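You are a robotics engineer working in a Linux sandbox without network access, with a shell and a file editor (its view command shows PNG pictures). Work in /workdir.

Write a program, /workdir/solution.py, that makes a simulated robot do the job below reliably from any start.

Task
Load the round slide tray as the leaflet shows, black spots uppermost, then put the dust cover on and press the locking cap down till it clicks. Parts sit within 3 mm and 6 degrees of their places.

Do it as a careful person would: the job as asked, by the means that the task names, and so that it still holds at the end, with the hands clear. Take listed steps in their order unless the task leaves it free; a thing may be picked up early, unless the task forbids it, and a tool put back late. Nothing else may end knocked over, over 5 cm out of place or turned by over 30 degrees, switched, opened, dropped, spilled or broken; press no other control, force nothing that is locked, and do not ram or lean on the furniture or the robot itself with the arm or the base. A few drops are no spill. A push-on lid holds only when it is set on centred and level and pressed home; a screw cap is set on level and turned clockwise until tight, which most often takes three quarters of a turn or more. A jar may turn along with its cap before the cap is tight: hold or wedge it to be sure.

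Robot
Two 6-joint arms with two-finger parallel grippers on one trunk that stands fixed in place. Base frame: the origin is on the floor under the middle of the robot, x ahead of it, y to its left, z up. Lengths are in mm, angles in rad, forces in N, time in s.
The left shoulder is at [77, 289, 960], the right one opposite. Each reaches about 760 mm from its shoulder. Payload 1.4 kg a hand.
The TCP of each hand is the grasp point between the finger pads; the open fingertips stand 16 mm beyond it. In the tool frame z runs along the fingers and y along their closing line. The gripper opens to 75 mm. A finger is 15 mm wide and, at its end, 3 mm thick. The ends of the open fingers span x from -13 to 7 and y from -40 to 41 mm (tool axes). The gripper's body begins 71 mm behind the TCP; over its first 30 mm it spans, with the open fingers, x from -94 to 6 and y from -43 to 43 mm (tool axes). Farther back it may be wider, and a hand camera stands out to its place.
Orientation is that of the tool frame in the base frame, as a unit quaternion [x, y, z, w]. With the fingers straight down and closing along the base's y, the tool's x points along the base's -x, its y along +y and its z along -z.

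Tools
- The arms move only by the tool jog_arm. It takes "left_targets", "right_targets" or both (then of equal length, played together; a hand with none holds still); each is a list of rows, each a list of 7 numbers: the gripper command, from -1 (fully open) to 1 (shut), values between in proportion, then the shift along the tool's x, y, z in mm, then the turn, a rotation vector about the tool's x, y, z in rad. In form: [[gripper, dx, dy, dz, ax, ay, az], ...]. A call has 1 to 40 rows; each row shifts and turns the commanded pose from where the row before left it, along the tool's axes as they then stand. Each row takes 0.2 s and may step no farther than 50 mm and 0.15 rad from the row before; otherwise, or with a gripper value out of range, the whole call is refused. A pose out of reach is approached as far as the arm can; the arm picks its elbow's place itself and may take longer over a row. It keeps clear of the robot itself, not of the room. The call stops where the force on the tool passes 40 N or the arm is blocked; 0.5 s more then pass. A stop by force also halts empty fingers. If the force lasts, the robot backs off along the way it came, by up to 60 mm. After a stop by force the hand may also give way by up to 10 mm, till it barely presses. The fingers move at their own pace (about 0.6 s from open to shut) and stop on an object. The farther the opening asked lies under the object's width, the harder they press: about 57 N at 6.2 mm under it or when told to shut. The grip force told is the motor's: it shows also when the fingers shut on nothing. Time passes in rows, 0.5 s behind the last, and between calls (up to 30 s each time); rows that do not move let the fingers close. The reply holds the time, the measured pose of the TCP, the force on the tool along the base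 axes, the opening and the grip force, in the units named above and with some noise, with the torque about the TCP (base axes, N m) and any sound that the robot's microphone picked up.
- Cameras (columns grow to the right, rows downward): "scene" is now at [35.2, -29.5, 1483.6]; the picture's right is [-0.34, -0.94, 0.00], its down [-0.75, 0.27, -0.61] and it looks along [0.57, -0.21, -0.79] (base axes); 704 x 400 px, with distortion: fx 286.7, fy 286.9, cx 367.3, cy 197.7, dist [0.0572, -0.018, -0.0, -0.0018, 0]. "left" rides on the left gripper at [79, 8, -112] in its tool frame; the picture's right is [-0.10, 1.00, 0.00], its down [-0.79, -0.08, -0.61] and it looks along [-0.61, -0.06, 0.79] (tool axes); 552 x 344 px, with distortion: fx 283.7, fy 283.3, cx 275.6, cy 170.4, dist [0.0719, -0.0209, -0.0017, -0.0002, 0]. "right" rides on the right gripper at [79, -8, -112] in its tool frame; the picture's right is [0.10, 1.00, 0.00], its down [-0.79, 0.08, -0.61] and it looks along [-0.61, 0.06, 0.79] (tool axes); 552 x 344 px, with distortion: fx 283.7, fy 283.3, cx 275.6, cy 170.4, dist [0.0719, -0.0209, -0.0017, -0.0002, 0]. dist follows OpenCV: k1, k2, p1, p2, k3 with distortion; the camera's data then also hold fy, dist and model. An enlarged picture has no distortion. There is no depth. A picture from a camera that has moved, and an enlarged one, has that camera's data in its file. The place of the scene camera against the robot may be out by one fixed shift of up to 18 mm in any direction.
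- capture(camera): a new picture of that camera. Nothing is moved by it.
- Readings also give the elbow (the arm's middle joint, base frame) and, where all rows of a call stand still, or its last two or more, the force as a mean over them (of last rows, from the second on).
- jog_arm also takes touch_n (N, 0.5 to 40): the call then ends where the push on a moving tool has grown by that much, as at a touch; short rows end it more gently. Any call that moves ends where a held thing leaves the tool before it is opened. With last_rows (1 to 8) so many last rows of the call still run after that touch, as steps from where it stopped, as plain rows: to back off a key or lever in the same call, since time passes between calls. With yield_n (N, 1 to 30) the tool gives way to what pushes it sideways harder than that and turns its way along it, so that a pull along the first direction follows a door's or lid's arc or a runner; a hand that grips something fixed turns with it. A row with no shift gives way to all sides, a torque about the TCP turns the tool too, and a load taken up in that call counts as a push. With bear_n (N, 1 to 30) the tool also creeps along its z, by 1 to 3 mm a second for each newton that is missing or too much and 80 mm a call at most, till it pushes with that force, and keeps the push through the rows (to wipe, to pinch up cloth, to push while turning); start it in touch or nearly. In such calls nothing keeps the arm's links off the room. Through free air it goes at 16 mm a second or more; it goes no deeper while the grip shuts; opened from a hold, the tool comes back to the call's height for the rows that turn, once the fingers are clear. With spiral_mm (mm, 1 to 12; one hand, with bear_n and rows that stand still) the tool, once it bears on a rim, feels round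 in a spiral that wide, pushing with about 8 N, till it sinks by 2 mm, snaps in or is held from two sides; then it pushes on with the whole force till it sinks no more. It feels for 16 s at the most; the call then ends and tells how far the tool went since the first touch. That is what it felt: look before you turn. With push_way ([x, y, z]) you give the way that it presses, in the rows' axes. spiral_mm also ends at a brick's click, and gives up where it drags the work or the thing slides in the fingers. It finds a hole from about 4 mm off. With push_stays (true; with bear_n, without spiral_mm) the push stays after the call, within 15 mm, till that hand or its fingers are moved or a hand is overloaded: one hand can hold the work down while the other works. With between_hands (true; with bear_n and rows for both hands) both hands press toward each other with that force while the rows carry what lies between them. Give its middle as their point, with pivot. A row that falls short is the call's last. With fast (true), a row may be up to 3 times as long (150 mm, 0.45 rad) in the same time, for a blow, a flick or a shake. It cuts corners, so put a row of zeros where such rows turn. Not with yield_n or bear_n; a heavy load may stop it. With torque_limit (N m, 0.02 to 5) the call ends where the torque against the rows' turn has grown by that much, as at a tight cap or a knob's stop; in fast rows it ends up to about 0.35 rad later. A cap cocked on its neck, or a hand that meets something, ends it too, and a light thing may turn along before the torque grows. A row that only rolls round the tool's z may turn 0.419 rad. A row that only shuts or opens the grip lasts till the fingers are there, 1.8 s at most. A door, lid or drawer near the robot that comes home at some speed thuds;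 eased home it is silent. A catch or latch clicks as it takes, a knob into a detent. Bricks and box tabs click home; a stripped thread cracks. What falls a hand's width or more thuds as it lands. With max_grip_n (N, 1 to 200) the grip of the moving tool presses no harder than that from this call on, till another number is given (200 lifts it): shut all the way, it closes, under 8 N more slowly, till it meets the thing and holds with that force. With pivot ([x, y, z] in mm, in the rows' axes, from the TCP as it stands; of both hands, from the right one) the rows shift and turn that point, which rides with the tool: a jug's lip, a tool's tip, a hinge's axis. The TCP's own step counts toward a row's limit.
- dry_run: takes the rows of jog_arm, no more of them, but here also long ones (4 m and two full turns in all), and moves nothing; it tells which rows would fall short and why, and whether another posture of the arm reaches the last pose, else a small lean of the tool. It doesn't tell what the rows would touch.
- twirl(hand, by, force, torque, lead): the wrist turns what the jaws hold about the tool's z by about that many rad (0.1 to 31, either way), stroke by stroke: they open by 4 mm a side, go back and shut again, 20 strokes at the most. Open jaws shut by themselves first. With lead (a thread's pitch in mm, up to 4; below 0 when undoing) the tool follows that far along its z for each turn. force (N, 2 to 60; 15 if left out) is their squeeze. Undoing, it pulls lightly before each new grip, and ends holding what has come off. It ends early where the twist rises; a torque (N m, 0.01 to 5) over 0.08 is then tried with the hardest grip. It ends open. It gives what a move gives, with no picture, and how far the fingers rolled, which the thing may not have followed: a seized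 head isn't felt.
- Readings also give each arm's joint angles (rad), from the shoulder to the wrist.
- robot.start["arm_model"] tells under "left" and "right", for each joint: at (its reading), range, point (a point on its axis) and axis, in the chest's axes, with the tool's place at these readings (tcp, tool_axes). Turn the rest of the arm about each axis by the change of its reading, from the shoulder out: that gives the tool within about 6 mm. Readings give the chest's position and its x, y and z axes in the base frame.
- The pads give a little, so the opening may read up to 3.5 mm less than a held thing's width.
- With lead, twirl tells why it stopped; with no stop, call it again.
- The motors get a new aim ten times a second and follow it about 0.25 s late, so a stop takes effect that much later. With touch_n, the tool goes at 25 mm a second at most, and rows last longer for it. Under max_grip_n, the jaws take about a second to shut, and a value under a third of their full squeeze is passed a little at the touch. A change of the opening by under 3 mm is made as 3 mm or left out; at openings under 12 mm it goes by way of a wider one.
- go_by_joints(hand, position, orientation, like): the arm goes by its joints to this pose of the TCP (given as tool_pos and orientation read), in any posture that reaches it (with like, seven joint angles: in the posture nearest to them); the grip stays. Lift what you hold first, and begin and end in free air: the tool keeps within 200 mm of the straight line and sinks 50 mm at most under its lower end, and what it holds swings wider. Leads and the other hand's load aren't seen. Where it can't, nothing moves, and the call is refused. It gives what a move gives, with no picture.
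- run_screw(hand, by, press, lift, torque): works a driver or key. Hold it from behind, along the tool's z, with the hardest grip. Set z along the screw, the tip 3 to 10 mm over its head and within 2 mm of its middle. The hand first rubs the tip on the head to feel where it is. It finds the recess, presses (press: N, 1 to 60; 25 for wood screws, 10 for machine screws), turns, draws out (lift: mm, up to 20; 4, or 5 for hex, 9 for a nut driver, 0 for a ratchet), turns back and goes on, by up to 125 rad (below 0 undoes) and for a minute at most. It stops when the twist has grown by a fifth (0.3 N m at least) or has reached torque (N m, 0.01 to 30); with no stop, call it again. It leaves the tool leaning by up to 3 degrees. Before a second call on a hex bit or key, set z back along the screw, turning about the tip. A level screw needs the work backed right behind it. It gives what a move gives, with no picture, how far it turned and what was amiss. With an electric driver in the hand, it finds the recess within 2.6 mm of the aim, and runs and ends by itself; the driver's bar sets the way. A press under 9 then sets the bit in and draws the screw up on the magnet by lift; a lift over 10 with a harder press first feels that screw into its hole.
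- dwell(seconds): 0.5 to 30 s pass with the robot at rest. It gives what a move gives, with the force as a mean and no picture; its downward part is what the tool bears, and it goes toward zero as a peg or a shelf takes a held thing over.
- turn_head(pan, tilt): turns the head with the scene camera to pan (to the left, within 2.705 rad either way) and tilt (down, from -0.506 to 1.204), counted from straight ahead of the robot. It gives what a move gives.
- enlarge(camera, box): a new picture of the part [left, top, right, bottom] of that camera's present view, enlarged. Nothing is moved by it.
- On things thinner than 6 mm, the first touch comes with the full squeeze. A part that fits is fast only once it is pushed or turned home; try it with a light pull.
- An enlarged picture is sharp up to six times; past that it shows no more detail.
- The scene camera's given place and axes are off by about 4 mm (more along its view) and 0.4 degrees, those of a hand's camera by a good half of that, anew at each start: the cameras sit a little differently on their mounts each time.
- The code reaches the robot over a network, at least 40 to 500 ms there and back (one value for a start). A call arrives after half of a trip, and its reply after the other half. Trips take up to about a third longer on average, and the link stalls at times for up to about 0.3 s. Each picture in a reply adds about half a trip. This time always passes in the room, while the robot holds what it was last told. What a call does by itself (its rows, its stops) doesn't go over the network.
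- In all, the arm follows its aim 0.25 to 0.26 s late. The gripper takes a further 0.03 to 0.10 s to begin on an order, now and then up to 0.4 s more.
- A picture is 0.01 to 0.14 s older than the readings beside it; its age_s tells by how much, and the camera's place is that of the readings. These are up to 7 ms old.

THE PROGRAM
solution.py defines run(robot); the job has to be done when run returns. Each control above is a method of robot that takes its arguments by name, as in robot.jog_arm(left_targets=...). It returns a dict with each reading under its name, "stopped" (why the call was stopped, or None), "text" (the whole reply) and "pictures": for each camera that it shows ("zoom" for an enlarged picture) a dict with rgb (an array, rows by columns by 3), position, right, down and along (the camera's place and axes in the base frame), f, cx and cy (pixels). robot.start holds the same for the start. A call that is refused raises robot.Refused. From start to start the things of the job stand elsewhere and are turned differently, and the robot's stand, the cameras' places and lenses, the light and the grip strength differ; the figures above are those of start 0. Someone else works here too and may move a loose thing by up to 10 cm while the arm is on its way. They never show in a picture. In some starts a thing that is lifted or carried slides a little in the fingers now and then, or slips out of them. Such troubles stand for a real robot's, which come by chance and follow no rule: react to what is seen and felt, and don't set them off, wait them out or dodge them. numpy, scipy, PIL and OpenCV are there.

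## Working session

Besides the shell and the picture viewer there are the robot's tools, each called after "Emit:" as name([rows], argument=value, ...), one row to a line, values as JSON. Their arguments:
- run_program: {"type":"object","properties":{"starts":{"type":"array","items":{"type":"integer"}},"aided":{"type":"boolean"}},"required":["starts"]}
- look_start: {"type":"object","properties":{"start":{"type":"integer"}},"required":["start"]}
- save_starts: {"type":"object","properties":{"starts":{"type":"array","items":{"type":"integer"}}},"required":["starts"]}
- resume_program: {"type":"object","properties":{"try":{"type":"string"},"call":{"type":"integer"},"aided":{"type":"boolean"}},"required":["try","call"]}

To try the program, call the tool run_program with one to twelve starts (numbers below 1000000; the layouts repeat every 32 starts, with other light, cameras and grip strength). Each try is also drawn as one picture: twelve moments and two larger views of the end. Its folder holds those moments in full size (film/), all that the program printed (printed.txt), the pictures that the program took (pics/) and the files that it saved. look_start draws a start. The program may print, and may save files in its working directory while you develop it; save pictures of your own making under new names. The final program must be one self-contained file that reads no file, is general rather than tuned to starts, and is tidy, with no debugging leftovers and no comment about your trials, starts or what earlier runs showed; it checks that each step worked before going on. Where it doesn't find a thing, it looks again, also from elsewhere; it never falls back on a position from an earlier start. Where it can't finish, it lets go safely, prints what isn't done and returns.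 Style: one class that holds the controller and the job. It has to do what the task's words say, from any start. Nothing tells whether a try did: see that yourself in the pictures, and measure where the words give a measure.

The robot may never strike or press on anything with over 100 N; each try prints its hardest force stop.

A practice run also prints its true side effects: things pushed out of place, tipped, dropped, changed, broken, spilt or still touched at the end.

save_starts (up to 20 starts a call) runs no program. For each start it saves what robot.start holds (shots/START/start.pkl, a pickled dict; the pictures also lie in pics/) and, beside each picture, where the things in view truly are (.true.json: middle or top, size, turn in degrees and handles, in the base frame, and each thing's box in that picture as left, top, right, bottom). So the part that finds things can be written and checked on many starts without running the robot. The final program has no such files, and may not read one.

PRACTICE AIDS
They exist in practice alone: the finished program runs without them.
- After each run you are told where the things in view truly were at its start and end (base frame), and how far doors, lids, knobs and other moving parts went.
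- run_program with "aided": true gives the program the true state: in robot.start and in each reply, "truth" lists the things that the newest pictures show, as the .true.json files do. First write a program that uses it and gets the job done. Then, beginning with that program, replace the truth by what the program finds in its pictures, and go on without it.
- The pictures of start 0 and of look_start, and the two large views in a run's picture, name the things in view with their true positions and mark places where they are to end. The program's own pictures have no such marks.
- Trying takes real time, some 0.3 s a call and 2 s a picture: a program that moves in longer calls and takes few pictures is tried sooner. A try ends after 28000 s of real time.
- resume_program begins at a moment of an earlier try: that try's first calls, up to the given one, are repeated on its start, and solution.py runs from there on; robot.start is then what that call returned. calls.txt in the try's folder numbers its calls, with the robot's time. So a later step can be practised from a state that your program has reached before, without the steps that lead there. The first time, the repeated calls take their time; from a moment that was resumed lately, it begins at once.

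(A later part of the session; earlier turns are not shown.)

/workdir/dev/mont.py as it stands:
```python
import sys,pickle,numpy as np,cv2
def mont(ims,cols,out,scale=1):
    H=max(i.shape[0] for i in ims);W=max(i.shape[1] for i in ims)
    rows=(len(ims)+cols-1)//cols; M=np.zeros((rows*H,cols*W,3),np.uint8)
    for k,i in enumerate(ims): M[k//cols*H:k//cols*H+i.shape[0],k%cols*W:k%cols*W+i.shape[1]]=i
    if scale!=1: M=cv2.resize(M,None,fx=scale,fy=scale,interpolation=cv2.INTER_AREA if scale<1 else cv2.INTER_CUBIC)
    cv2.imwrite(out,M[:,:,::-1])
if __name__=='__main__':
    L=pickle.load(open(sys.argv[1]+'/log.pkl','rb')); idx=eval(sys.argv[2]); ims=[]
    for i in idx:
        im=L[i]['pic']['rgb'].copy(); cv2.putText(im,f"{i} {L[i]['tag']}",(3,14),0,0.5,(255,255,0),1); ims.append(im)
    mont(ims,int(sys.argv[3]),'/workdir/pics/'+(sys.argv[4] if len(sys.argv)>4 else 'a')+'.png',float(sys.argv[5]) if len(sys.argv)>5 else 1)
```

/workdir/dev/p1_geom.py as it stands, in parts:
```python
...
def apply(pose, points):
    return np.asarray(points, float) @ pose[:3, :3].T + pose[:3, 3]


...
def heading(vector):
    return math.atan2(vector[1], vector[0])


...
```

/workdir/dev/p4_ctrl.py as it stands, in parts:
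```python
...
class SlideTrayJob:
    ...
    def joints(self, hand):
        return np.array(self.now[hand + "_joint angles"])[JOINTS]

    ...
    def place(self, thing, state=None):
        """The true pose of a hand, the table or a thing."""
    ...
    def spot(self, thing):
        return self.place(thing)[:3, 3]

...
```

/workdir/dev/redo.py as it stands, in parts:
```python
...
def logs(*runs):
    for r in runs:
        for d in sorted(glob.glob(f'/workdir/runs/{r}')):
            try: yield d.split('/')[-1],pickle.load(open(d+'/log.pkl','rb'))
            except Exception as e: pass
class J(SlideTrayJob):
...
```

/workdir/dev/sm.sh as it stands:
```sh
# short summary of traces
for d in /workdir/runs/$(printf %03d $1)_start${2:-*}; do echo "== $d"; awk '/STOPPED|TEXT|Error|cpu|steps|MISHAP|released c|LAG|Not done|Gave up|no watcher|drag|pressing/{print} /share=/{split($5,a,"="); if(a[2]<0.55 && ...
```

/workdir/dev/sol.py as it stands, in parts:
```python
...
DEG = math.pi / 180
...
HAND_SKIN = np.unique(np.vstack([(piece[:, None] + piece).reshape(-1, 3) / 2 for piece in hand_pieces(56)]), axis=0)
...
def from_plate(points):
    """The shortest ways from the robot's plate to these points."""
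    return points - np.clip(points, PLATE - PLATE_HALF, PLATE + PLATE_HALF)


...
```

```bash
cd /workdir; grep -n "plan\|turn \|MARK\|no watcher" runs/032_start13/trace.txt | head -30; sed -n '/\[15[0-9]\]/,/\[165\]/p' runs/032_start13/trace.txt | cut -c1-180 | head -60
```

```text
18:[31] t=51.7 MARK slot0
19:[31] t=51.7 plan blue left 25.0 172.36
20:[31] t=51.7 turn right 97.4 15.0
32:[48] t=76.7 plan blue left 25.0 75.5
33:[48] t=76.7 turn right 75.5 15.0
45:[65] t=102.5 plan blue left 25.0 0.0
57:[79] t=128.4 no watcher
75:[94] t=146.4 MARK slot1
76:[94] t=146.4 plan yellow left 25.0 0.0
104:[122] t=188.7 MARK slot2
105:[122] t=188.7 plan red right 35.0 145.66
106:[122] t=188.7 turn right 97.4 15.0
118:[140] t=220.8 plan red right 35.0 0.0
199:[206] t=299.1 MARK mishap
201:[210] t=301.6 MARK slot2
273:[264] t=356.1 MARK mishap
275:[268] t=358.6 MARK slot2
343:[318] t=409.1 MARK mishap
345:[322] t=411.6 MARK slot2
415:[374] t=464.1 MARK mishap
417:[378] t=466.6 MARK slot2
485:[428] t=517.3 MARK mishap
487:[432] t=519.7 MARK slot2
559:[486] t=574.3 MARK mishap
561:[490] t=576.8 MARK slot2
634:[545] t=632.5 MARK mishap
636:[549] t=635.0 MARK slot2
709:[604] t=690.4 MARK mishap
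712:[607] t=690.4 MARK mishap
```

```bash
cd /workdir; sh dev/sm.sh 32 47 | head -60; sh dev/sm.sh 32 15; sh dev/sm.sh 32 5; sh dev/sm.sh 32 6
```

```text
== /workdir/runs/032_start47
#45 right white n=28 share=0.50 [ -2.5  -2.5 -10.9] [-0.1 -0.6 -0. ]
#47 left tray n=61 share=0.40 [-26.8  -9.7   3.7] [0.3 0.  1.8]
[158] t=274.6 MISHAP the tray is not where it was
#54 right white n=28 share=0.50 [ -3.2  -2.6 -10.5] [-0.2 -0.5 -0.2]
#56 left tray n=35 share=0.24 [ 39.1 -18.5   2.8] [0.  0.1 0.2]
[181] t=316.9 MISHAP the tray is not where it was
#63 right white n=26 share=0.45 [  0.5  -2.6 -10.6] [-0.2  0.5  0.2]
#65 left tray n=46 share=0.34 [ 2.1 -2.7  0.4] [-0.1 -0.1 -0.6]
[208] t=363.8 MISHAP the tray is not where it was
#72 right white n=25 share=0.43 [ -0.5  -1.8 -12.6] [-0.1  0.2  0. ]
#74 left tray n=44 share=0.31 [ 2.2 -1.6  0.5] [-0.1 -0.1  0.1]
[230] t=404.8 MISHAP the tray is not where it was
#81 right white n=25 share=0.44 [ -1.7  -1.6 -12. ] [-0.1 -0.2  0. ]
[252] t=446.7 entered [ 5.5 -5.  11.4]
[257] t=454.2 entered [ 5.9 -4.5 11.9]
#83 right white n=21 share=0.36 [ -1.   -2.  -13.5] [-0.2  0.6  0.2]
[267] t=466.3 entered [ 3.4 -2.2  9.2]
#85 left tray n=55 share=0.40 [ 2.9 -2.8  0.5] [-0.1  0.  -0.1]
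[278] t=479.9 MISHAP the tray is not where it was
#92 right white n=25 share=0.44 [ -1.4  -1.6 -11.4] [-0.1 -0.2  0. ]
#94 left tray n=60 share=0.44 [ 2.  -2.6  0.1] [-0.1 -0.  -0.8]
[302] t=523.5 MISHAP the tray is not where it was
#101 right white n=24 share=0.42 [ -0.3  -1.7 -10.7] [-0.1 -0.1  0. ]
#103 left tray n=49 share=0.36 [ 2.  -2.   0.3] [-0.2 -0.1 -0.7]
[326] t=567.1 MISHAP the tray is not where it was
#110 right white n=21 share=0.36 [  0.6  -1.8 -10.8] [-0.1 -0.6  0.1]
[345] t=605.5 entered [ 5.7 -4.2 11.2]
[349] t=611.9 entered [ 4.7 -3.3 11.6]
#112 right white n=12 share=0.22 [-2.4  0.1 -0.2] [ 0.   0.9 -0.1]
[357] t=621.7 entered [ 5.  -3.8 11.6]
#114 left tray n=49 share=0.29 [-25.6 -12.5   1.3] [-0.2 -0.1 -0.3]
[366] t=632.9 MISHAP the tray is not where it was
[369] t=632.9 MISHAP GAVE UP too many mishaps
Gave up: too many mishaps.
#125 left white n=14 share=0.45 [-0.3 -0.  -0.2] [-0.   0.9  0.1]
Not done: loading the white slide, loading the green slide, loading the orange slide, loading the purple slide, loading the pink slide, putting the cover on, locking the 
cpu 23.873245197000003 clock 691.6 calls 399 pics 130
== /workdir/runs/032_start15
[152] t=239.2 MISHAP the white slide did not go into its place
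#52 right white n=27 share=0.50 [-1.6 -0.1  4.3] [-0.   2.5 -0. ]
[167] t=252.9 entered [ 5.9 -4.1  9.9]
[171] t=258.8 entered [-2.1  2.2  7.7]
#54 right white n=25 share=0.45 [ 0.4 -0.   2.6] [ 0.1  0.6 -0.1]
[181] t=269.1 entered [ 0.2 -0.5  8.2]
[352] t=526.2 released cover [ 0.6 -0.2  0.1 -0.   0.2  0. ]
   TEXT 360 right hand out of reach, approached as far as the arm can: row 2 (row 2: the arm would meet the robot's body; short by 6.0 mm and 0.0 rad)
[360] STOPPED None
   TEXT 361 right hand out of reach, approached as far as the arm can: row 1 (row 1: the arm would meet the robot's body; short by 10.0 mm and 0.0 rad)
[361] STOPPED None
   TEXT 362 right hand out of reach, approached as far as the arm can: row 1 (row 1: the arm would meet the robot's body; short by 10.0 mm and 0.0 rad)
[362] STOPPED None
[362] t=544.1 MISHAP the right arm fell short
   TEXT 374 right hand out of reach, approached as far as the arm can: row 2 (row 2: the arm would meet the robot's body; short by 8.0 mm and 0.0 rad)
[374] STOPPED None
   TEXT 375 right hand out of reach, approached as far as the arm can: row 1 (row 1: the arm would meet the robot's body; short by 11.0 mm and 0.0 rad)
[375] STOPPED None
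[375] t=555.7 MISHAP the right arm fell short
   TEXT 387 right hand out of reach, approached as far as the arm can: row 2 (row 2: the arm would meet the robot's body; short by 7.0 mm and 0.0 rad)
[387] STOPPED None
   TEXT 388 right hand out of reach, approached as far as the arm can: row 1 (row 1: the arm would meet the robot's body; short by 11.0 mm and 0.0 rad)
[388] STOPPED None
[388] t=567.1 MISHAP the right arm fell short
   TEXT 395 right hand out of reach, approached as far as the arm can: row 9 (row 9: the arm would meet the robot's body; short by 3.0 mm and 0.122 rad)
[395] STOPPED None
[395] t=574.2 MISHAP the right arm fell short
[430] t=619.9 released cap [-0.1 -0.1 -1.3  0.1 -0.2  0. ]
cpu 24.031409771 clock 630.1 calls 432 pics 127
== /workdir/runs/032_start5
[364] t=578.5 released cover [ 0.6  0.1 -0.1  0.  -0.  -0. ]
[393] t=623.6 released cap [-0.  -0.  -1.3 -0.   0.3  0. ]
cpu 26.660341142 clock 634.3 calls 395 pics 104
== /workdir/runs/032_start6
[289] t=449.5 drag right cover 66.0 40.0 [-110.     0.2   -0. ]
[294] t=458.1 MISHAP the right hand missed the cover
[306] t=475.7 drag right cover 66.0 40.0 [-110.     0.5   -0. ]
#95 right cover n=22 share=0.34 [-2.1  2.4  2.2] [1.6 0.5 0. ]
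#97 right cover n=21 share=0.33 [ 0.2 -0.1 -0.9] [ 0.1 -0.  -0. ]
#99 right cover n=23 share=0.35 [0.2 1.1 4. ] [2.7 0.4 0. ]
[346] t=537.8 released cover [ 0.6  0.3 -0.3 -0.  -0.   0. ]
#102 right cap n=21 share=0.53 [ 0.4 -0.  -0.7] [ 0.  0. -0.]
[352] t=551.3 MISHAP the cap is not where it was
#108 right cap n=22 share=0.54 [-0.9 -0.7 -1. ] [-0.   0.  -0.2]
[364] t=567.8 MISHAP the cap is not where it was
[393] t=608.8 entered [1.5 0.2 9.5]
[406] t=623.2 released cap [ 0.   0.1 -1.1  0.4  0.6 -0. ]
cpu 33.198257309 clock 634.8 calls 408 pics 122
```

```bash
cd /workdir; sed -n '104,175p' runs/032_start13/trace.txt | cut -c1-180; cat runs/032_start13/printed.txt | head -20; ls runs/032_start13 | head -30
```

```text
[122] t=188.7 MARK slot2
[122] t=188.7 plan red right 35.0 145.66
[122] t=188.7 turn right 97.4 15.0
#35 right tray n=260 share=0.87 [-0.3  0.7 -0.1] [ 0.1 -0.1 -0. ]
    settle 22 [ 0.6 -1.2 -2.2] [ 0.1  0.3 -0.1]
    settle 8 [-0.   0.1 -0.2] [-0.1  0.4  0.1]
    settle 0 [0.4 1.  0.8] [-0.  -0.1 -0. ]
[130] t=206.2 gripped tray 11.5
    settle 0 [ 2.6  3.4 -4. ] [-1.7 -1.7  0.4]
    settle 0 [1.3 0.9 1.8] [-0.6 -0.9  0.2]
    settle 0 [0.8 0.3 0.5] [ 2.7 -0.9 -0.7]
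[134] t=213.5 rise [ 4.9 -2.5  6.2]
[136] t=216.2 rise [ 2.8 -1.9  0.3]
#36 right tray n=239 share=0.87 [-1.1 -0.3 -0.2] [-0.1 -0.  -0.6]
[140] t=220.8 plan red right 35.0 0.0
#37 right rack n=134 share=0.90 [ 0.7 -0.1 -0. ] [0.4 0.2 0.4]
#37 right red n=34 share=1.00 [-0.6 -0.1 -0.5] [ 0.4  0.1 -0.2]
    settle 22 [ 0.3 -2.1 -1.4] [-0.3  0.1  0. ]
    settle 8 [ 0.8  1.4 -0.3] [ 0.2 -0.2  0.1]
    settle 0 [-0.7 -0.7 -0.8] [0.2 0.3 0. ]
[147] t=231.0 gripped red 2.1
#38 right rack n=84 share=0.82 [ 1.   0.2 -0.3] [0.2 0.3 0.4]
#39 right tray n=173 share=0.89 [ 2.   0.1 -0.9] [-0.1 -0.3 -0.4]
#39 right red n=26 share=1.00 [-0.7  0.6  1.4] [ 0.3  3.6 -0.1]
    settle 12 [ 0.7  1.  -0.6] [ 0.1 -0.1 -0. ]
    settle 0 [ 0.7 -0.3 -0.3] [ 0.2 -0.2  0.1]
#40 left tray n=263 share=0.90 [ 0.6 -0.1  0.3] [ 0.1 -0.  -0.1]
#40 left red n=54 share=0.96 [ 1.7 -0.2 -0.1] [-0.  0.  0.]
#41 right tray n=167 share=0.87 [-1.1 -0.7  0.4] [-0.  -0.   0.1]
#41 right red n=24 share=0.96 [-0.3  0.3  0.1] [ 0.1  0.7 -0.1]
    settle 5 [-0.2  1.1  0. ] [ 0.2 -0.1 -0. ]
    settle 0 [-1.2 -0.7 -0.1] [-0.1  0.2  0.3]
    settle 0 [0.2 0.  1. ] [-0.1 -0.   0.3]
   TEXT 160 right hand out of reach, approached as far as the arm can: row 3 (row 3: the arm would meet the robot's body; short by 6.0 mm and 0.0 rad)
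[160] STOPPED None
[160] t=251.6 entered [0.7 0.4 8.5]
    settle 5 [-1.3  0.1 -1.1] [ 0.2  0.2 -0.3]
    settle 0 [1.8 0.8 1. ] [-0.2 -0.1  0.1]
    settle 0 [0.3 0.6 0.4] [-0.1 -0.   0.1]
   TEXT 165 right hand out of reach, approached as far as the arm can: row 3 (row 3: the arm would meet the robot's body; short by 4.0 mm and 0.0 rad)
[165] STOPPED None
[165] t=257.4 entered [0.6 0.3 8.9]
    settle 12 [1.5 0.3 4.1] [ 0.2 -0.1  0.1]
    settle 0 [-1.2 -1.3 -2.2] [ 0.2  0.2 -0.2]
#42 left tray n=265 share=0.91 [-0.1  0.1 -0.1] [0. 0. 0.]
#42 left red n=52 share=0.95 [ 0.2 -0.2  0.2] [-0. -0. -0.]
#43 right tray n=173 share=0.86 [-0.1  0.   0.2] [-0.  -0.1 -0. ]
#43 right red n=24 share=0.96 [-0.2  0.2  0.1] [ 0.   0.2 -0. ]
    settle 5 [-0.6 -0.6 -2. ] [ 0.3  0.1 -0.2]
    settle 0 [-0.2  0.3 -0. ] [-0.   0.1  0. ]
   TEXT 173 right hand out of reach, approached as far as the arm can: row 3 (row 3: the arm would meet the robot's body; short by 5.0 mm and 0.0 rad)
[173] STOPPED None
[173] t=264.7 entered [0.5 0.1 8.4]
    settle 5 [-1.5  0.5  0.4] [0.1 0.2 0.2]
    settle 0 [0.5 0.7 0.2] [0.2 0.1 0.3]
    settle 0 [1.4 0.1 1.3] [-0.1 -0.  -0.1]
    settle 0 [0.2 0.4 0.9] [-0.1 -0.  -0.1]
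   TEXT 179 right hand out of reach, approached as far as the arm can: row 3 (row 3: the arm would meet the robot's body; short by 4.0 mm and 0.0 rad)
[179] STOPPED None
[179] t=271.5 entered [0.3 0.3 7.7]
    settle 12 [1.9 1.3 3.5] [ 0.1 -0.1 -0.1]
    settle 0 [-0.8 -0.8 -1.8] [ 0.3  0.2 -0.1]
#44 left tray n=267 share=0.92 [-0.9  0.8  0.1] [0.1 0.  0. ]
#44 left red n=51 share=0.93 [ 1.  -0.1 -0.7] [-0.1 -0.3  0. ]
#45 right tray n=169 share=0.85 [-0.4  0.8 -0.4] [-0.  -0.  -0.1]
#45 right red n=24 share=0.96 [-0.   0.1  0. ] [ 0.  -0.1 -0. ]
    settle 5 [-1.7 -0.7 -1.8] [ 0.3  0.3 -0. ]
    settle 0 [-0.6 -0.3 -1.5] [0.  0.2 0.2]
   TEXT 187 right hand out of reach, approached as far as the arm can: row 3 (row 3: the arm would meet the robot's body; short by 4.0 mm and 0.0 rad)
[187] STOPPED None
[187] t=278.7 entered [0.3 1.1 8.8]
    settle 5 [-0.3 -0.3  1.9] [-0.1 -0.2  0.2]
calls.txt
film
film.png
log.pkl
pics
printed.txt
snap_122_slot2.pkl
snap_206_mishap.pkl
snap_210_slot2.pkl
snap_264_mishap.pkl
snap_268_slot2.pkl
snap_318_mishap.pkl
snap_31_slot0.pkl
snap_322_slot2.pkl
snap_374_mishap.pkl
snap_378_slot2.pkl
snap_428_mishap.pkl
snap_432_slot2.pkl
snap_486_mishap.pkl
snap_490_slot2.pkl
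snap_545_mishap.pkl
snap_549_slot2.pkl
snap_604_mishap.pkl
snap_607_mishap.pkl
snap_94_slot1.pkl
solution.py
trace.txt
```

```bash
cd /workdir; grep -n "plan\|turn " runs/032_start47/trace.txt | head; awk '/MARK slot3/{f=1} f{print}' runs/032_start47/trace.txt | head -50 | cut -c1-170; cat dev/show.py
```

```text
19:[31] t=58.0 plan blue left 35.0 0.0
48:[57] t=100.3 plan yellow left 40.0 0.0
81:[84] t=147.4 plan red left 35.0 0.0
110:[111] t=188.8 plan white left 60.0 88.79
111:[111] t=188.8 turn right 88.79 15.0
124:[130] t=224.3 plan white left 60.0 0.0
[111] t=188.8 MARK slot3
[111] t=188.8 plan white left 60.0 88.79
[111] t=188.8 turn right 88.79 15.0
#40 right tray n=250 share=0.91 [-1.4  3.3 -0.5] [ 0.  -0.1 -0.2]
    settle 22 [-0.4 -2.  -4.1] [0.1 0.4 0.2]
    settle 8 [ 0.6 -0.9  1.7] [ 0.2  0.  -0.2]
    settle 0 [1.1 0.4 0.9] [-0.2 -0.2 -0.2]
[119] t=206.9 gripped tray 11.5
    settle 0 [ 2.4  3.2 -1.9] [-1.7 -1.8  0.2]
    settle 0 [ 4.  -0.7  1.6] [ 1.5 -2.2 -0.5]
    settle 0 [ 3.1 -1.5  3.3] [ 0.6 -1.  -0.3]
    settle 0 [ 2.6 -2.4  2.3] [ 0.6 -0.5 -0.1]
[124] t=216.2 rise [-4.3 -1.1  4.5]
[126] t=219.3 rise [-3.9  0.1  0.9]
#41 right tray n=180 share=0.74 [3.3 2.1 0.1] [-0.1  0.1 -0.1]
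[130] t=224.3 plan white left 60.0 0.0
#42 left rack n=114 share=0.91 [ 0.4 -1.3 -4.3] [ 0.2  0.4 -0.4]
#42 left white n=30 share=0.91 [0.1 0.1 0.2] [-0.5  0.   0.1]
    settle 22 [ 1.8 -0.6 -4.4] [0.  0.2 0.1]
    settle 8 [ 0.2 -2.4 -1.7] [ 0.2  0.1 -0.3]
    settle 0 [-0.8  1.1  0.5] [-0.1 -0.2  0. ]
    settle 0 [-0.9  1.   0.5] [-0.1 -0.2  0. ]
    settle 0 [-0.9  1.   0.5] [-0.1 -0.2  0. ]
    settle 0 [-1.2 -1.5 -0.5] [ 0.1  0.1 -0.2]
[141] t=247.6 gripped white 1.9
#43 left rack n=79 share=0.93 [-0.8  0.2 -0.7] [-0.1  0.1 -0.3]
[145] t=255.6 out of sight tray
#44 left white n=27 share=0.84 [ 0.4 -0.   1.4] [-0.  -0.4  0.2]
    settle 12 [-0.9 -1.  -2.5] [-0.1 -0.  -0.1]
    settle 0 [-1.6 -1.6  0.3] [ 0.  -0.  -0.2]
#45 right tray n=156 share=0.78 [ 0.1 -0.4 -0. ] [-0.1 -0.   0.4]
#45 right white n=28 share=0.50 [ -2.5  -2.5 -10.9] [-0.1 -0.6 -0. ]
    surprise 0 61
    surprise 0.3 40
#46 left tray n=117 share=0.89 [ 0.8 -0.4  1.5] [-0.3  0.1  0.2]
#46 left white n=35 share=1.00 [1.8 0.  9.8] [-0.   1.4  0.2]
    surprise 0 154
    surprise 0.3 47
    settle 5 [-0.6 -0.3  2.9] [ 0.  -0.2  0.2]
    settle 0 [-0.6  0.8 -0.4] [0.1 0.3 0.3]
    settle 0 [-0.3  0.6 -0.2] [-0.   0.2  0.2]
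[154] t=270.9 entered [ 0.9 -1.5  2.7]
    settle 0 [-1.4  2.2 -4.4] [0.1 0.8 0.5]
    settle 0 [-1.9  0.7 -2.6] [0.1 0.5 0.3]
    settle 0 [-1.7  1.1 -0.9] [0.1 0.4 0.1]
#47 left tray n=61 share=0.40 [-26.8  -9.7   3.7] [0.3 0.  1.8]
[158] t=274.6 MISHAP the tray is not where it was
[158] t=274.6 MARK mishap
Mishap: the tray is not where it was.
[162] t=278.7 find tray
import sys,pickle,glob,numpy as np,cv2
from mont import mont
def load(n):
    n,_,k=str(n).partition('_'); return pickle.load(open(glob.glob(f'/workdir/runs/{int(n):03d}_start'+(k or '*'))[0]+'/log.pkl','rb'))
def pic(e,i,sc=1,crop=None,marks=True):
    v=e['view']; im=v.rgb; o=np.zeros(2)
    if crop: im=im[crop[1]:crop[3],crop[0]:crop[2]]; o=np.array(crop[:2])
    im=cv2.resize(im,None,fx=sc,fy=sc,interpolation=cv2.INTER_CUBIC)
    for m,c in zip(e['marks'] if marks else [],[(0,255,0),(0,255,255),(255,0,255),(255,255,0)]*9):
        for u in m: cv2.circle(im,tuple(int(x) for x in np.clip((u-o+.5)*sc-.5,-99,9999)*16),14,c,-1,cv2.LINE_AA,4)
    cv2.putText(im,f"{i}{e['tag']}",(3,im.shape[0]-6),0,0.5,(255,255,0),1); return im
if __name__=='__main__':
    a=sys.argv; L=load(a[1]); sc=float(a[4]) if len(a)>4 else 1; crop=eval(a[5]) if len(a)>5 else None
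    mont([pic(L[i],i%len(L),sc,crop,len(a)<7) for i in eval(a[2])],int(a[3]),'/workdir/pics/a.png')
```

```bash
cd /workdir/dev; python3 show.py 32_47 "[44,45,46,47,48,49]" 2 1.3
```

```text
(no output)
```

View /workdir/pics/a.png

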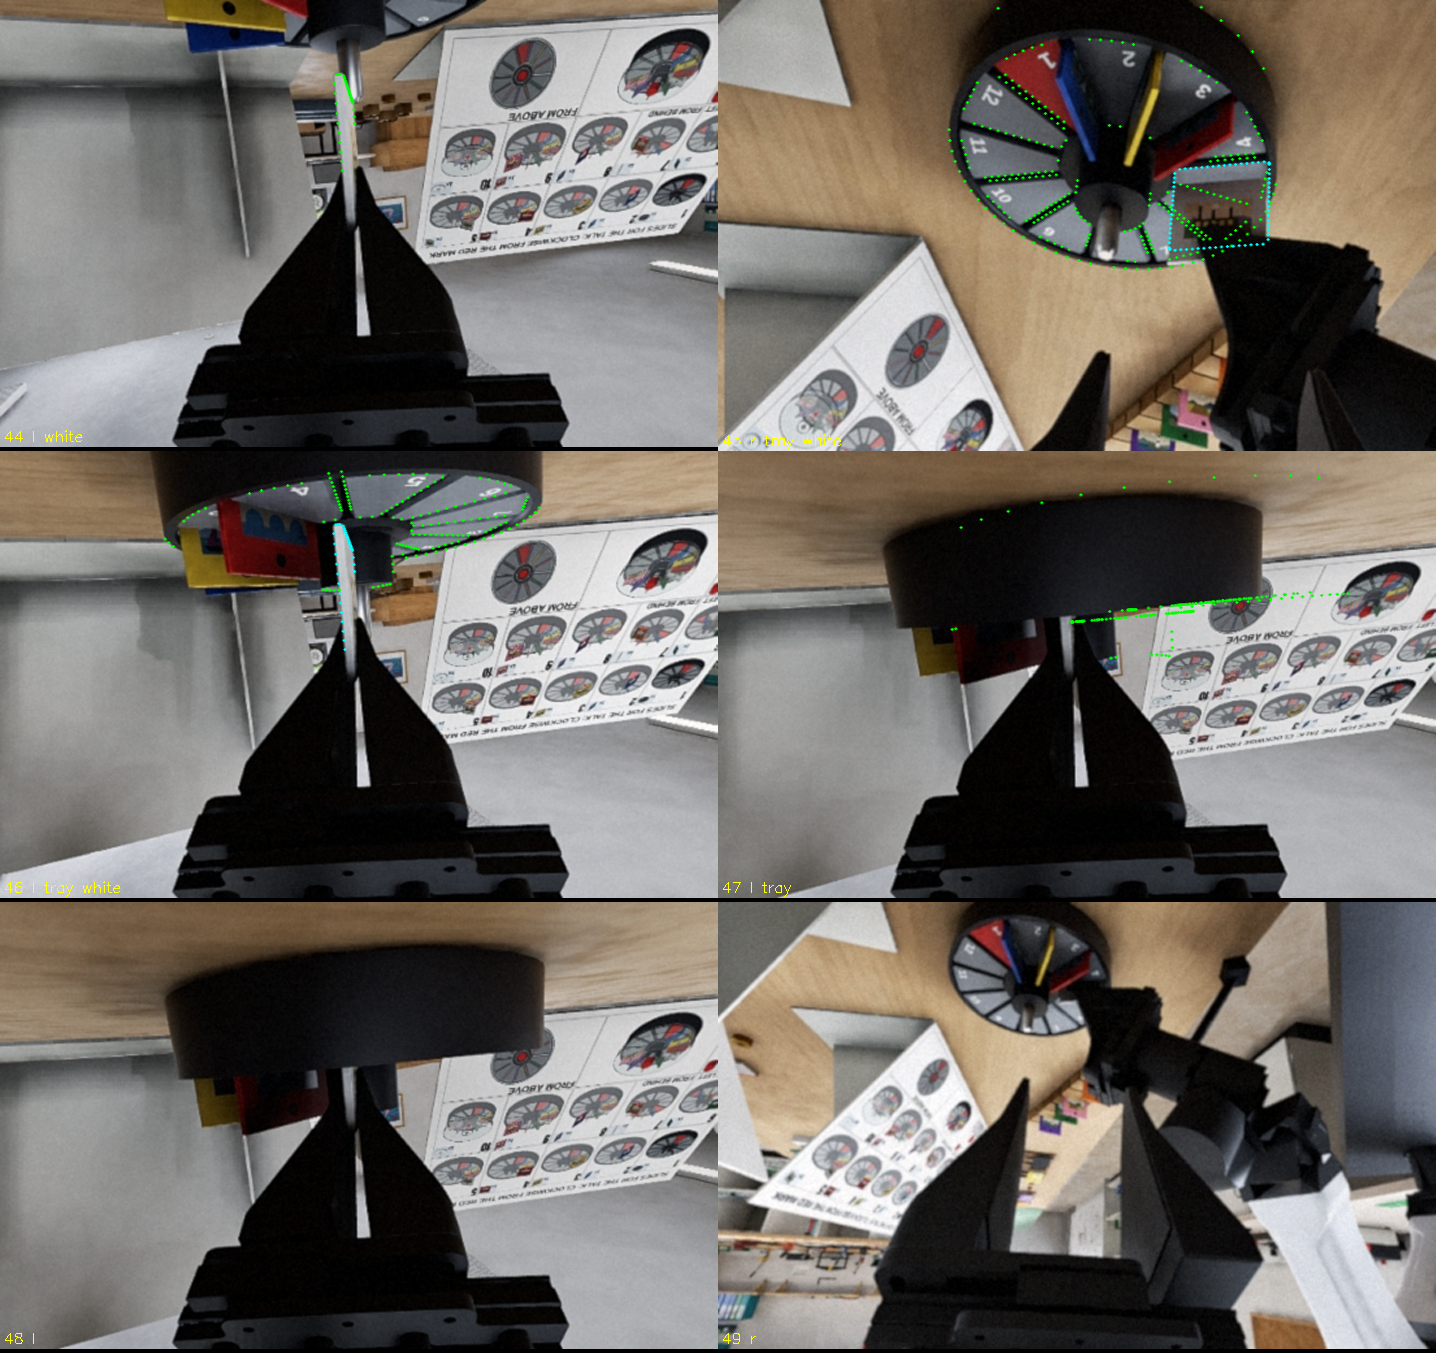

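```bash
cd /workdir/dev; python3 show.py 32_47 "[45,54,63,81]" 2 3.2 "(280,60,500,240)"; cp ../pics/a.png ../pics/b.png; python3 show.py 32_47 "[45,54,63,81]" 2 3.2 "(280,60,500,240)" x; cat redo.py
```

```text
import pickle,glob,copy,numpy as np,cv2,sol
from sol import *
def logs(*runs):
    for r in runs:
        for d in sorted(glob.glob(f'/workdir/runs/{r}')):
            try: yield d.split('/')[-1],pickle.load(open(d+'/log.pkl','rb'))
            except Exception as e: pass
class J(SlideTrayJob):
    def __init__(s,e):
        s.__dict__.update(copy.deepcopy(e['snap'])); s.now=e['now']; s.fits=[]
    def trace(s,kind,*a):
        if kind=='fit': s.fits.append(a[2])
def view_of(e):
    v=copy.copy(e['view']); v.smooth=cv2.GaussianBlur(v.rgb.astype(np.float32),(0,0),0.7); v.layers={}; v.pose=e['pose0'].copy(); v.clear=v.clear.copy(); return v
```

View /workdir/pics/a.png

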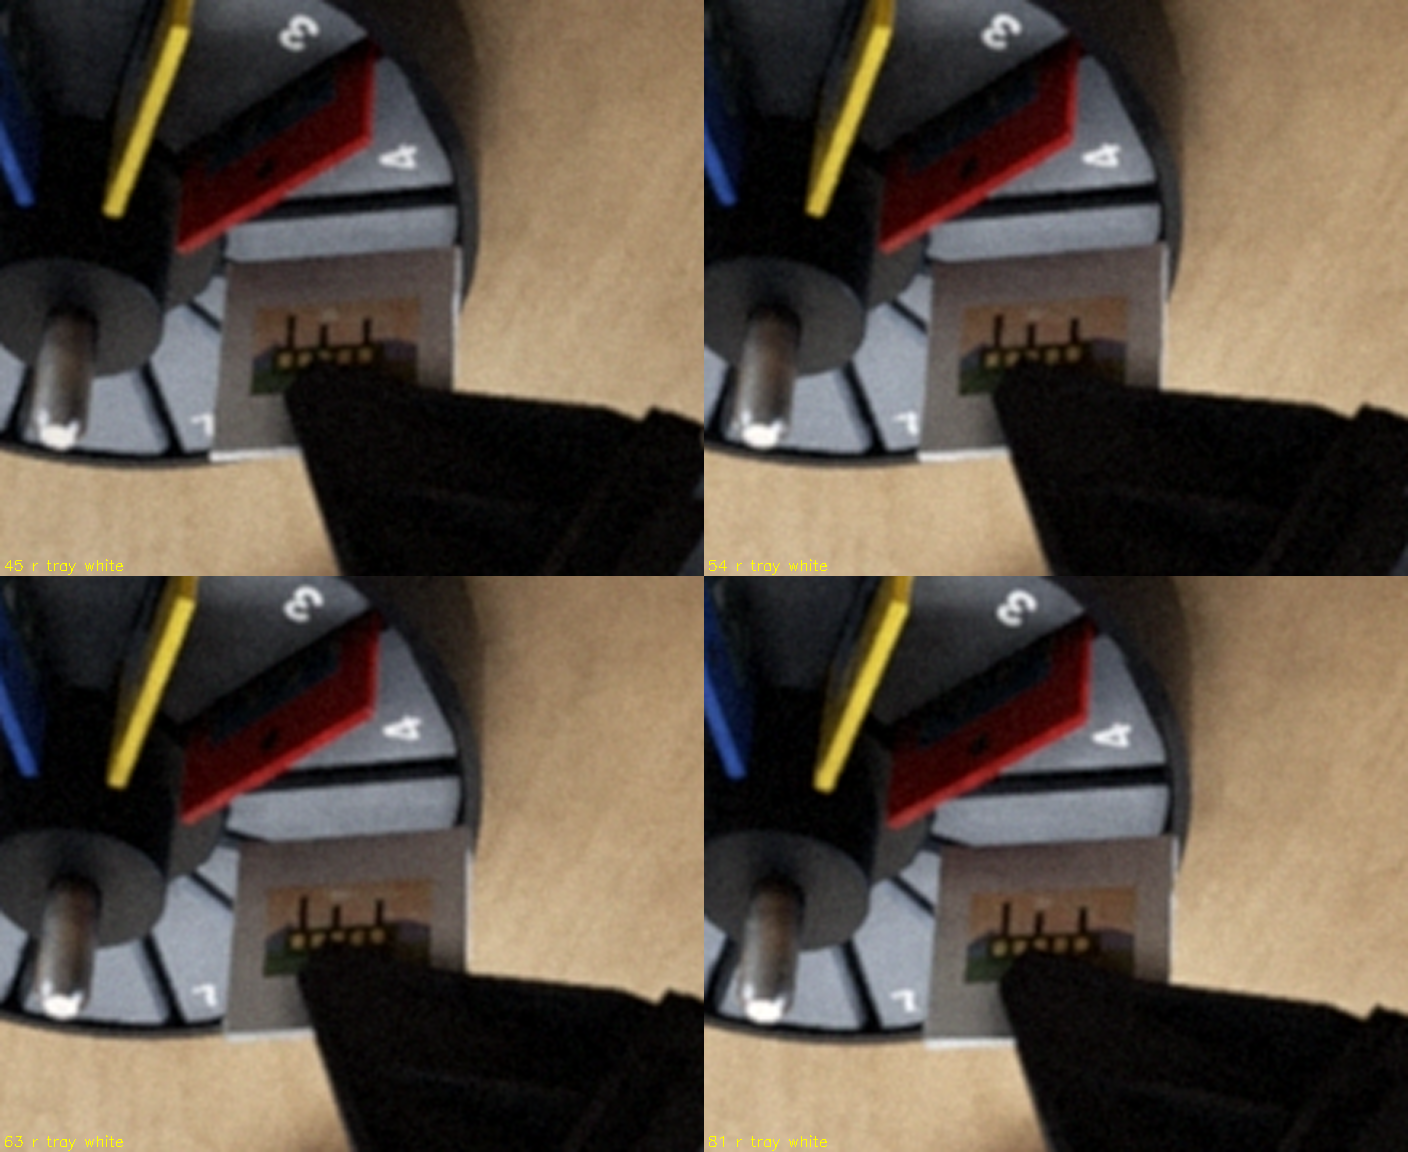

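View /workdir/pics/b.png

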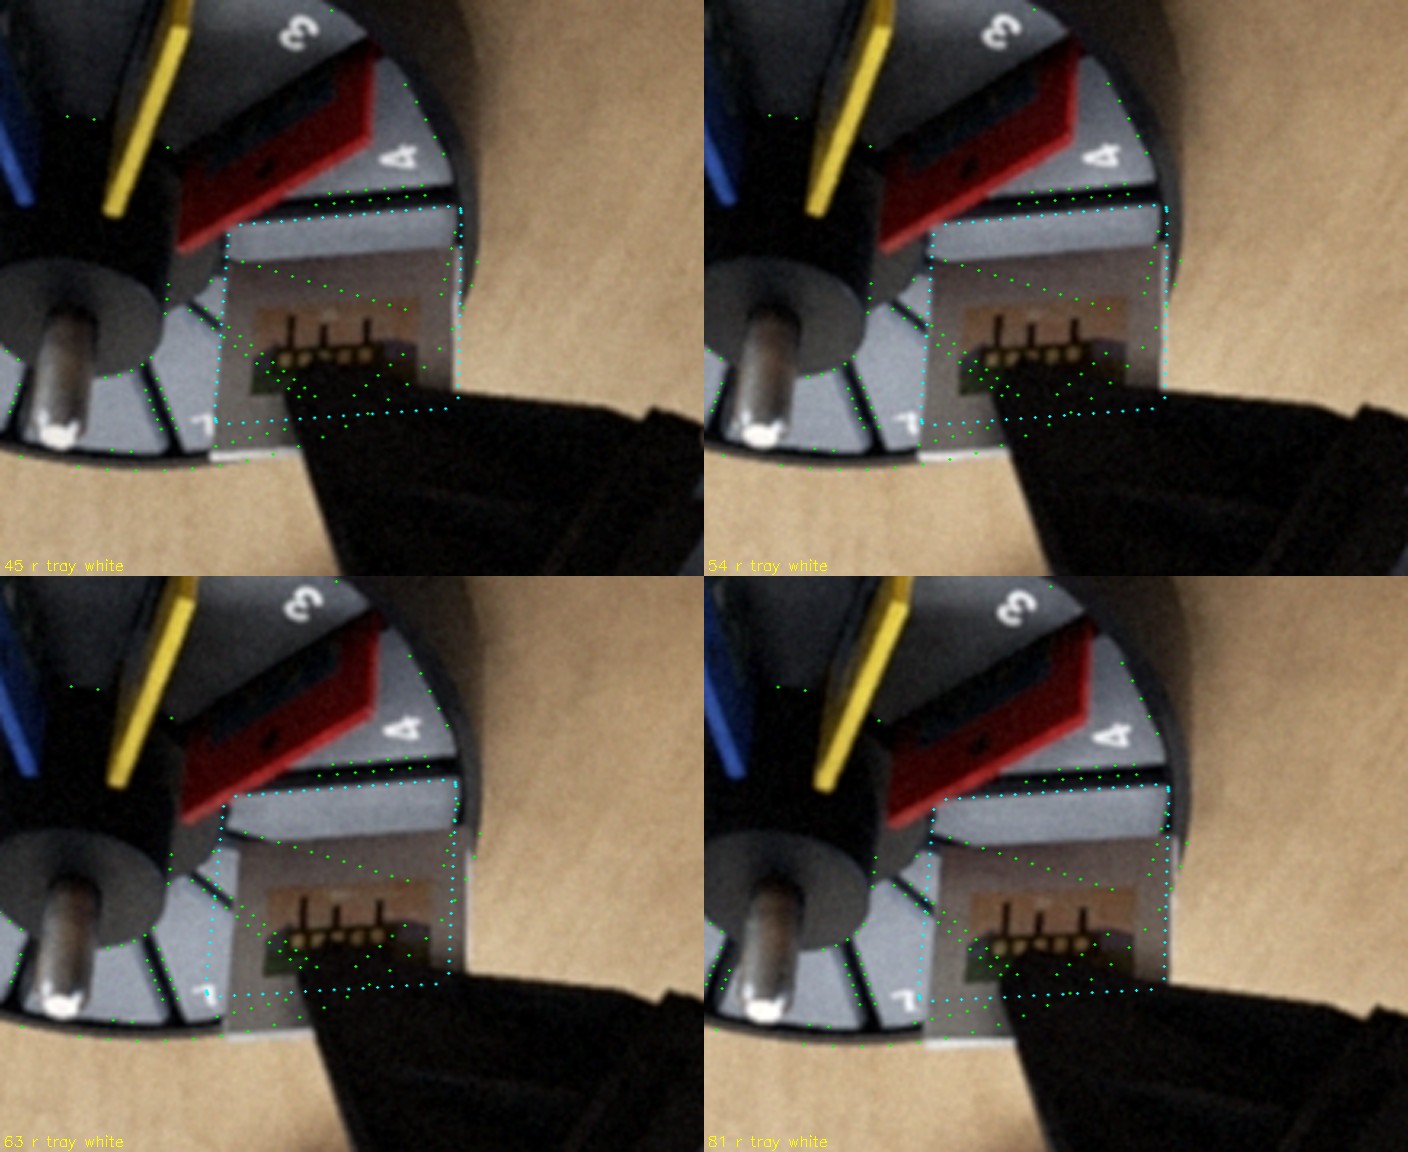

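```bash
cd /workdir/dev; cat > t33.py <<'E'
from redo import *
np.set_printoptions(precision=1,suppress=True,linewidth=190)
for r,hand in (('032_start13','right'),('032_start15','right')):
    for name,L in logs(r):
        for i,e in enumerate(L):
            if (name.endswith('13') and i in (41,43)) or (name.endswith('15') and i>100):
                j=J(e); p=j.place(hand)
                print(name,i,e['tag'],'tool',p[:3,3],'az',round(heading(p[:3,1])/DEG-90),'tilt',round(math.atan2(-p[2,0],-p[2,2])/DEG),'tray',j.spot('tray'),'cap',j.spot('cap'),'q',j.joints(hand)/DEG,'skin',np.linalg.norm(from_plate(apply(p,HAND_SKIN)),axis=1).min().round(1), 'read',j.read[hand][:3,3])
E
python3 t33.py; sed -n '158,161p' ../runs/032_start13/calls.txt | cut -c1-300; grep -n "plan cap" ../runs/032_start15/trace.txt
```

```text
032_start13 41  r tray red tool [ 321.1 -194.   840.3] az 0 tilt 36 tray [ 383.1 -194.2  740.1] cap [ 571.6 -178.1  740.1] q [ 28.   -4.9 148.5   7.1 104.7  24.4] skin 111.5 read [ 313.5 -193.3  833.2]
032_start13 43  r tray red tool [ 321.2 -192.7  843.4] az 0 tilt 36 tray [ 382.9 -193.9  740.1] cap [ 571.6 -178.1  740.1] q [ 28.4  -5.5 148.3   7.6 104.9  24.7] skin 112.4 read [ 314.  -191.5  836.6]
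032_start15 101  r cap tool [ 240.9 -269.5  862.3] az -56 tilt 10 tray [ 430.5 -193.3  739. ] cap [ 251.2 -286.1  739. ] q [  5.6 -15.9 144.4  45.6  97.9  60. ] skin 47.4 read [ 237.6 -268.   863.3]
032_start15 102  r cap tool [ 243.2 -274.3  813.4] az -56 tilt 15 tray [ 430.5 -193.3  739. ] cap [ 251.2 -286.1  739. ] q [  8.   -9.8 153.1  28.9 102.4  62.1] skin 28.8 read [ 240.2 -272.4  814.1]
032_start15 103  l tool [ 247.5 -281.9  776.8] az -56 tilt 15 tray [ 430.5 -193.3  739. ] cap [ 251.3 -286.   739. ] q [  5.7   0.6 156.4  15.1 102.4  59.9] skin 25.0 read [ 244.4 -280.1  776.5]
032_start15 104  r tool [ 247.8 -282.   776.8] az -56 tilt 15 tray [ 430.5 -193.3  739. ] cap [ 251.3 -286.   739. ] q [  5.7   0.6 156.4  15.1 102.4  59.9] skin 25.3 read [ 244.8 -280.1  776.5]
032_start15 105  s tool [ 247.8 -282.   776.8] az -56 tilt 15 tray [ 430.5 -193.3  739. ] cap [ 251.3 -286.   739. ] q [  5.7   0.6 156.4  15.1 102.4  59.9] skin 25.3 read [ 244.8 -280.1  776.5]
032_start15 106  r cap tool [ 238.9 -268.9  857.3] az -56 tilt 10 tray [ 430.5 -193.3  739. ] cap [ 251.3 -286.   739. ] q [  6.  -15.3 145.3  44.6  98.2  60.5] skin 44.6 read [ 235.6 -267.1  858. ]
032_start15 107  r cap tool [ 244.5 -272.1  811.5] az -56 tilt 15 tray [ 430.5 -193.3  739. ] cap [ 251.3 -285.9  739. ] q [  8.7  -8.7 153.   28.3 102.4  62.7] skin 28.9 read [ 241.4 -269.9  811.7]
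032_start15 108  l tool [ 247.4 -280.3  777.9] az -56 tilt 15 tray [ 430.5 -193.3  739. ] cap [ 251.3 -285.9  739. ] q [  6.2   0.  156.6  15.3 102.4  60.2] skin 24.5 read [ 244.4 -278.5  777.6]
032_start15 109  r tool [ 247.3 -280.1  778.2] az -56 tilt 15 tray [ 430.5 -193.3  739. ] cap [ 251.3 -285.9  739. ] q [  6.2   0.  156.6  15.3 102.4  60.2] skin 24.4 read [ 244.4 -278.2  777.9]
032_start15 110  s tool [ 247.3 -280.1  778.2] az -56 tilt 15 tray [ 430.5 -193.3  739. ] cap [ 251.3 -285.9  739. ] q [  6.2   0.  156.6  15.3 102.4  60.2] skin 24.4 read [ 244.4 -278.2  777.9]
032_start15 111  r cap tool [ 238.1 -269.1  856.9] az -56 tilt 10 tray [ 430.5 -193.3  739. ] cap [ 251.3 -285.9  739. ] q [  5.9 -14.9 145.2  44.8  98.1  60.4] skin 43.9 read [ 234.8 -267.4  857.5]
032_start15 112  r cap tool [ 242.2 -272.2  810.3] az -56 tilt 15 tray [ 430.5 -193.3  738.9] cap [ 251.4 -286.   738.9] q [  8.5  -8.9 153.4  28.1 102.4  62.9] skin 26.4 read [ 239.2 -270.5  810.8]
032_start15 113  l tool [ 246.8 -280.7  777.7] az -56 tilt 15 tray [ 430.5 -193.3  738.9] cap [ 251.4 -286.   738.9] q [  6.    0.1 156.7  15.2 102.4  60.1] skin 24.1 read [ 243.8 -279.   777.3]
032_start15 114  r tool [ 247.1 -280.6  777.7] az -56 tilt 15 tray [ 430.5 -193.3  738.9] cap [ 251.4 -286.   738.9] q [  6.    0.1 156.7  15.2 102.4  60.1] skin 24.3 read [ 244.1 -278.9  777.3]
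032_start15 115  s tool [ 247.1 -280.6  777.7] az -56 tilt 15 tray [ 430.5 -193.3  738.9] cap [ 251.4 -286.   738.9] q [  6.    0.1 156.7  15.2 102.4  60.1] skin 24.3 read [ 244.1 -278.9  777.3]
032_start15 116  l tool [ 225.2 -287.2  847.5] az -22 tilt 8 tray [ 430.5 -193.3  738.9] cap [ 251.4 -286.   738.9] q [  5.4 -13.7 147.1  40.6  96.9  25.5] skin 43.9 read [ 222.  -286.   847.7]
032_start15 117  r tool [ 225.2 -287.1  847.2] az -22 tilt 8 tray [ 430.5 -193.3  738.9] cap [ 251.4 -286.   738.9] q [  5.4 -13.7 147.1  40.6  96.9  25.5] skin 43.7 read [ 221.9 -285.9  847.5]
032_start15 118  s tool [ 225.2 -287.1  847.2] az -22 tilt 8 tray [ 430.5 -193.3  738.9] cap [ 251.4 -286.   738.9] q [  5.4 -13.7 147.1  40.6  96.9  25.5] skin 43.7 read [ 221.9 -285.9  847.5]
032_start15 119  r cap tool [ 251.  -265.   859.8] az -85 tilt 10 tray [ 430.5 -193.3  738.9] cap [ 251.4 -286.   738.9] q [  5.6 -13.2 143.2  49.1  98.7  90.3] skin 53.9 read [ 247.8 -263.   860.8]
032_start15 120  r cap tool [ 252.8 -269.2  811.7] az -86 tilt 14 tray [ 430.5 -193.3  738.9] cap [ 251.4 -286.   738.9] q [  8.6  -4.8 149.5  35.1 103.4  93.7] skin 39.1 read [ 249.7 -267.   812. ]
032_start15 121  r tray cap tool [ 428.6 -194.3  912.2] az 16 tilt 15 tray [ 430.5 -193.3  738.8] cap [ 430.7 -193.6  889.1] q [16.  19.6 96.1 48.  89.  -0.8] skin 255.3 read [ 425.7 -192.8  913.8]
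032_start15 122  l tray tool [ 427.8 -194.3  866.4] az 16 tilt 15 tray [ 430.5 -193.3  738.9] cap [ 430.4 -193.1  843.2] q [ 16.1  22.3 103.1  38.1  89.   -0.8] skin 237.0 read [ 425.  -192.2  868.1]
032_start15 123  r tray cap tool [ 428.3 -194.1  866.6] az 16 tilt 15 tray [ 430.4 -193.3  738.9] cap [ 430.9 -192.9  843.3] q [ 16.1  22.3 103.1  38.1  89.   -0.8] skin 237.5 read [ 425.5 -191.9  868.2]
032_start15 124  r tray tool [ 427.2 -194.3  838.6] az 16 tilt 15 tray [ 430.4 -193.4  739. ] cap [ 430.  -193.2  815.2] q [ 16.3  25.  106.2  32.7  89.4  -1. ] skin 229.1 read [ 424.4 -192.2  840.3]
032_start15 125  r tray cap tool [ 413.  -198.6  886.8] az 16 tilt 15 tray [ 430.4 -193.4  739. ] cap [ 430.4 -193.4  815. ] q [ 16.2  18.3 103.7  42.4  89.1  -1.2] skin 230.8 read [ 410.  -196.6  888.5]
032_start15 126  l tray cap tool [ 412.6 -198.2  886.5] az 16 tilt 15 tray [ 430.4 -193.4  739. ] cap [ 430.6 -193.4  813.4] q [ 16.2  18.3 103.7  42.4  89.1  -1.2] skin 230.2 read [ 410.  -196.6  888.5]
158 249.4 s jog_arm
159 250.4 s jog_arm
160 251.6 s jog_arm
161 253.2 s jog_arm
360:[352] t=526.2 plan cap right 15.0
376:[367] t=547.8 plan cap right 15.0
389:[380] t=559.3 plan cap right 15.0
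402:[393] t=570.8 plan cap right 15.0
409:[400] t=577.9 plan cap right 15.0
```

```bash
cd /workdir/dev; python3 show.py 32_13 "[40,41,50,51,52,53]" 2 1.2; grep -n "dry_run" *.py old/*.py | cut -c1-200 | head
```

```text
(no output)
```

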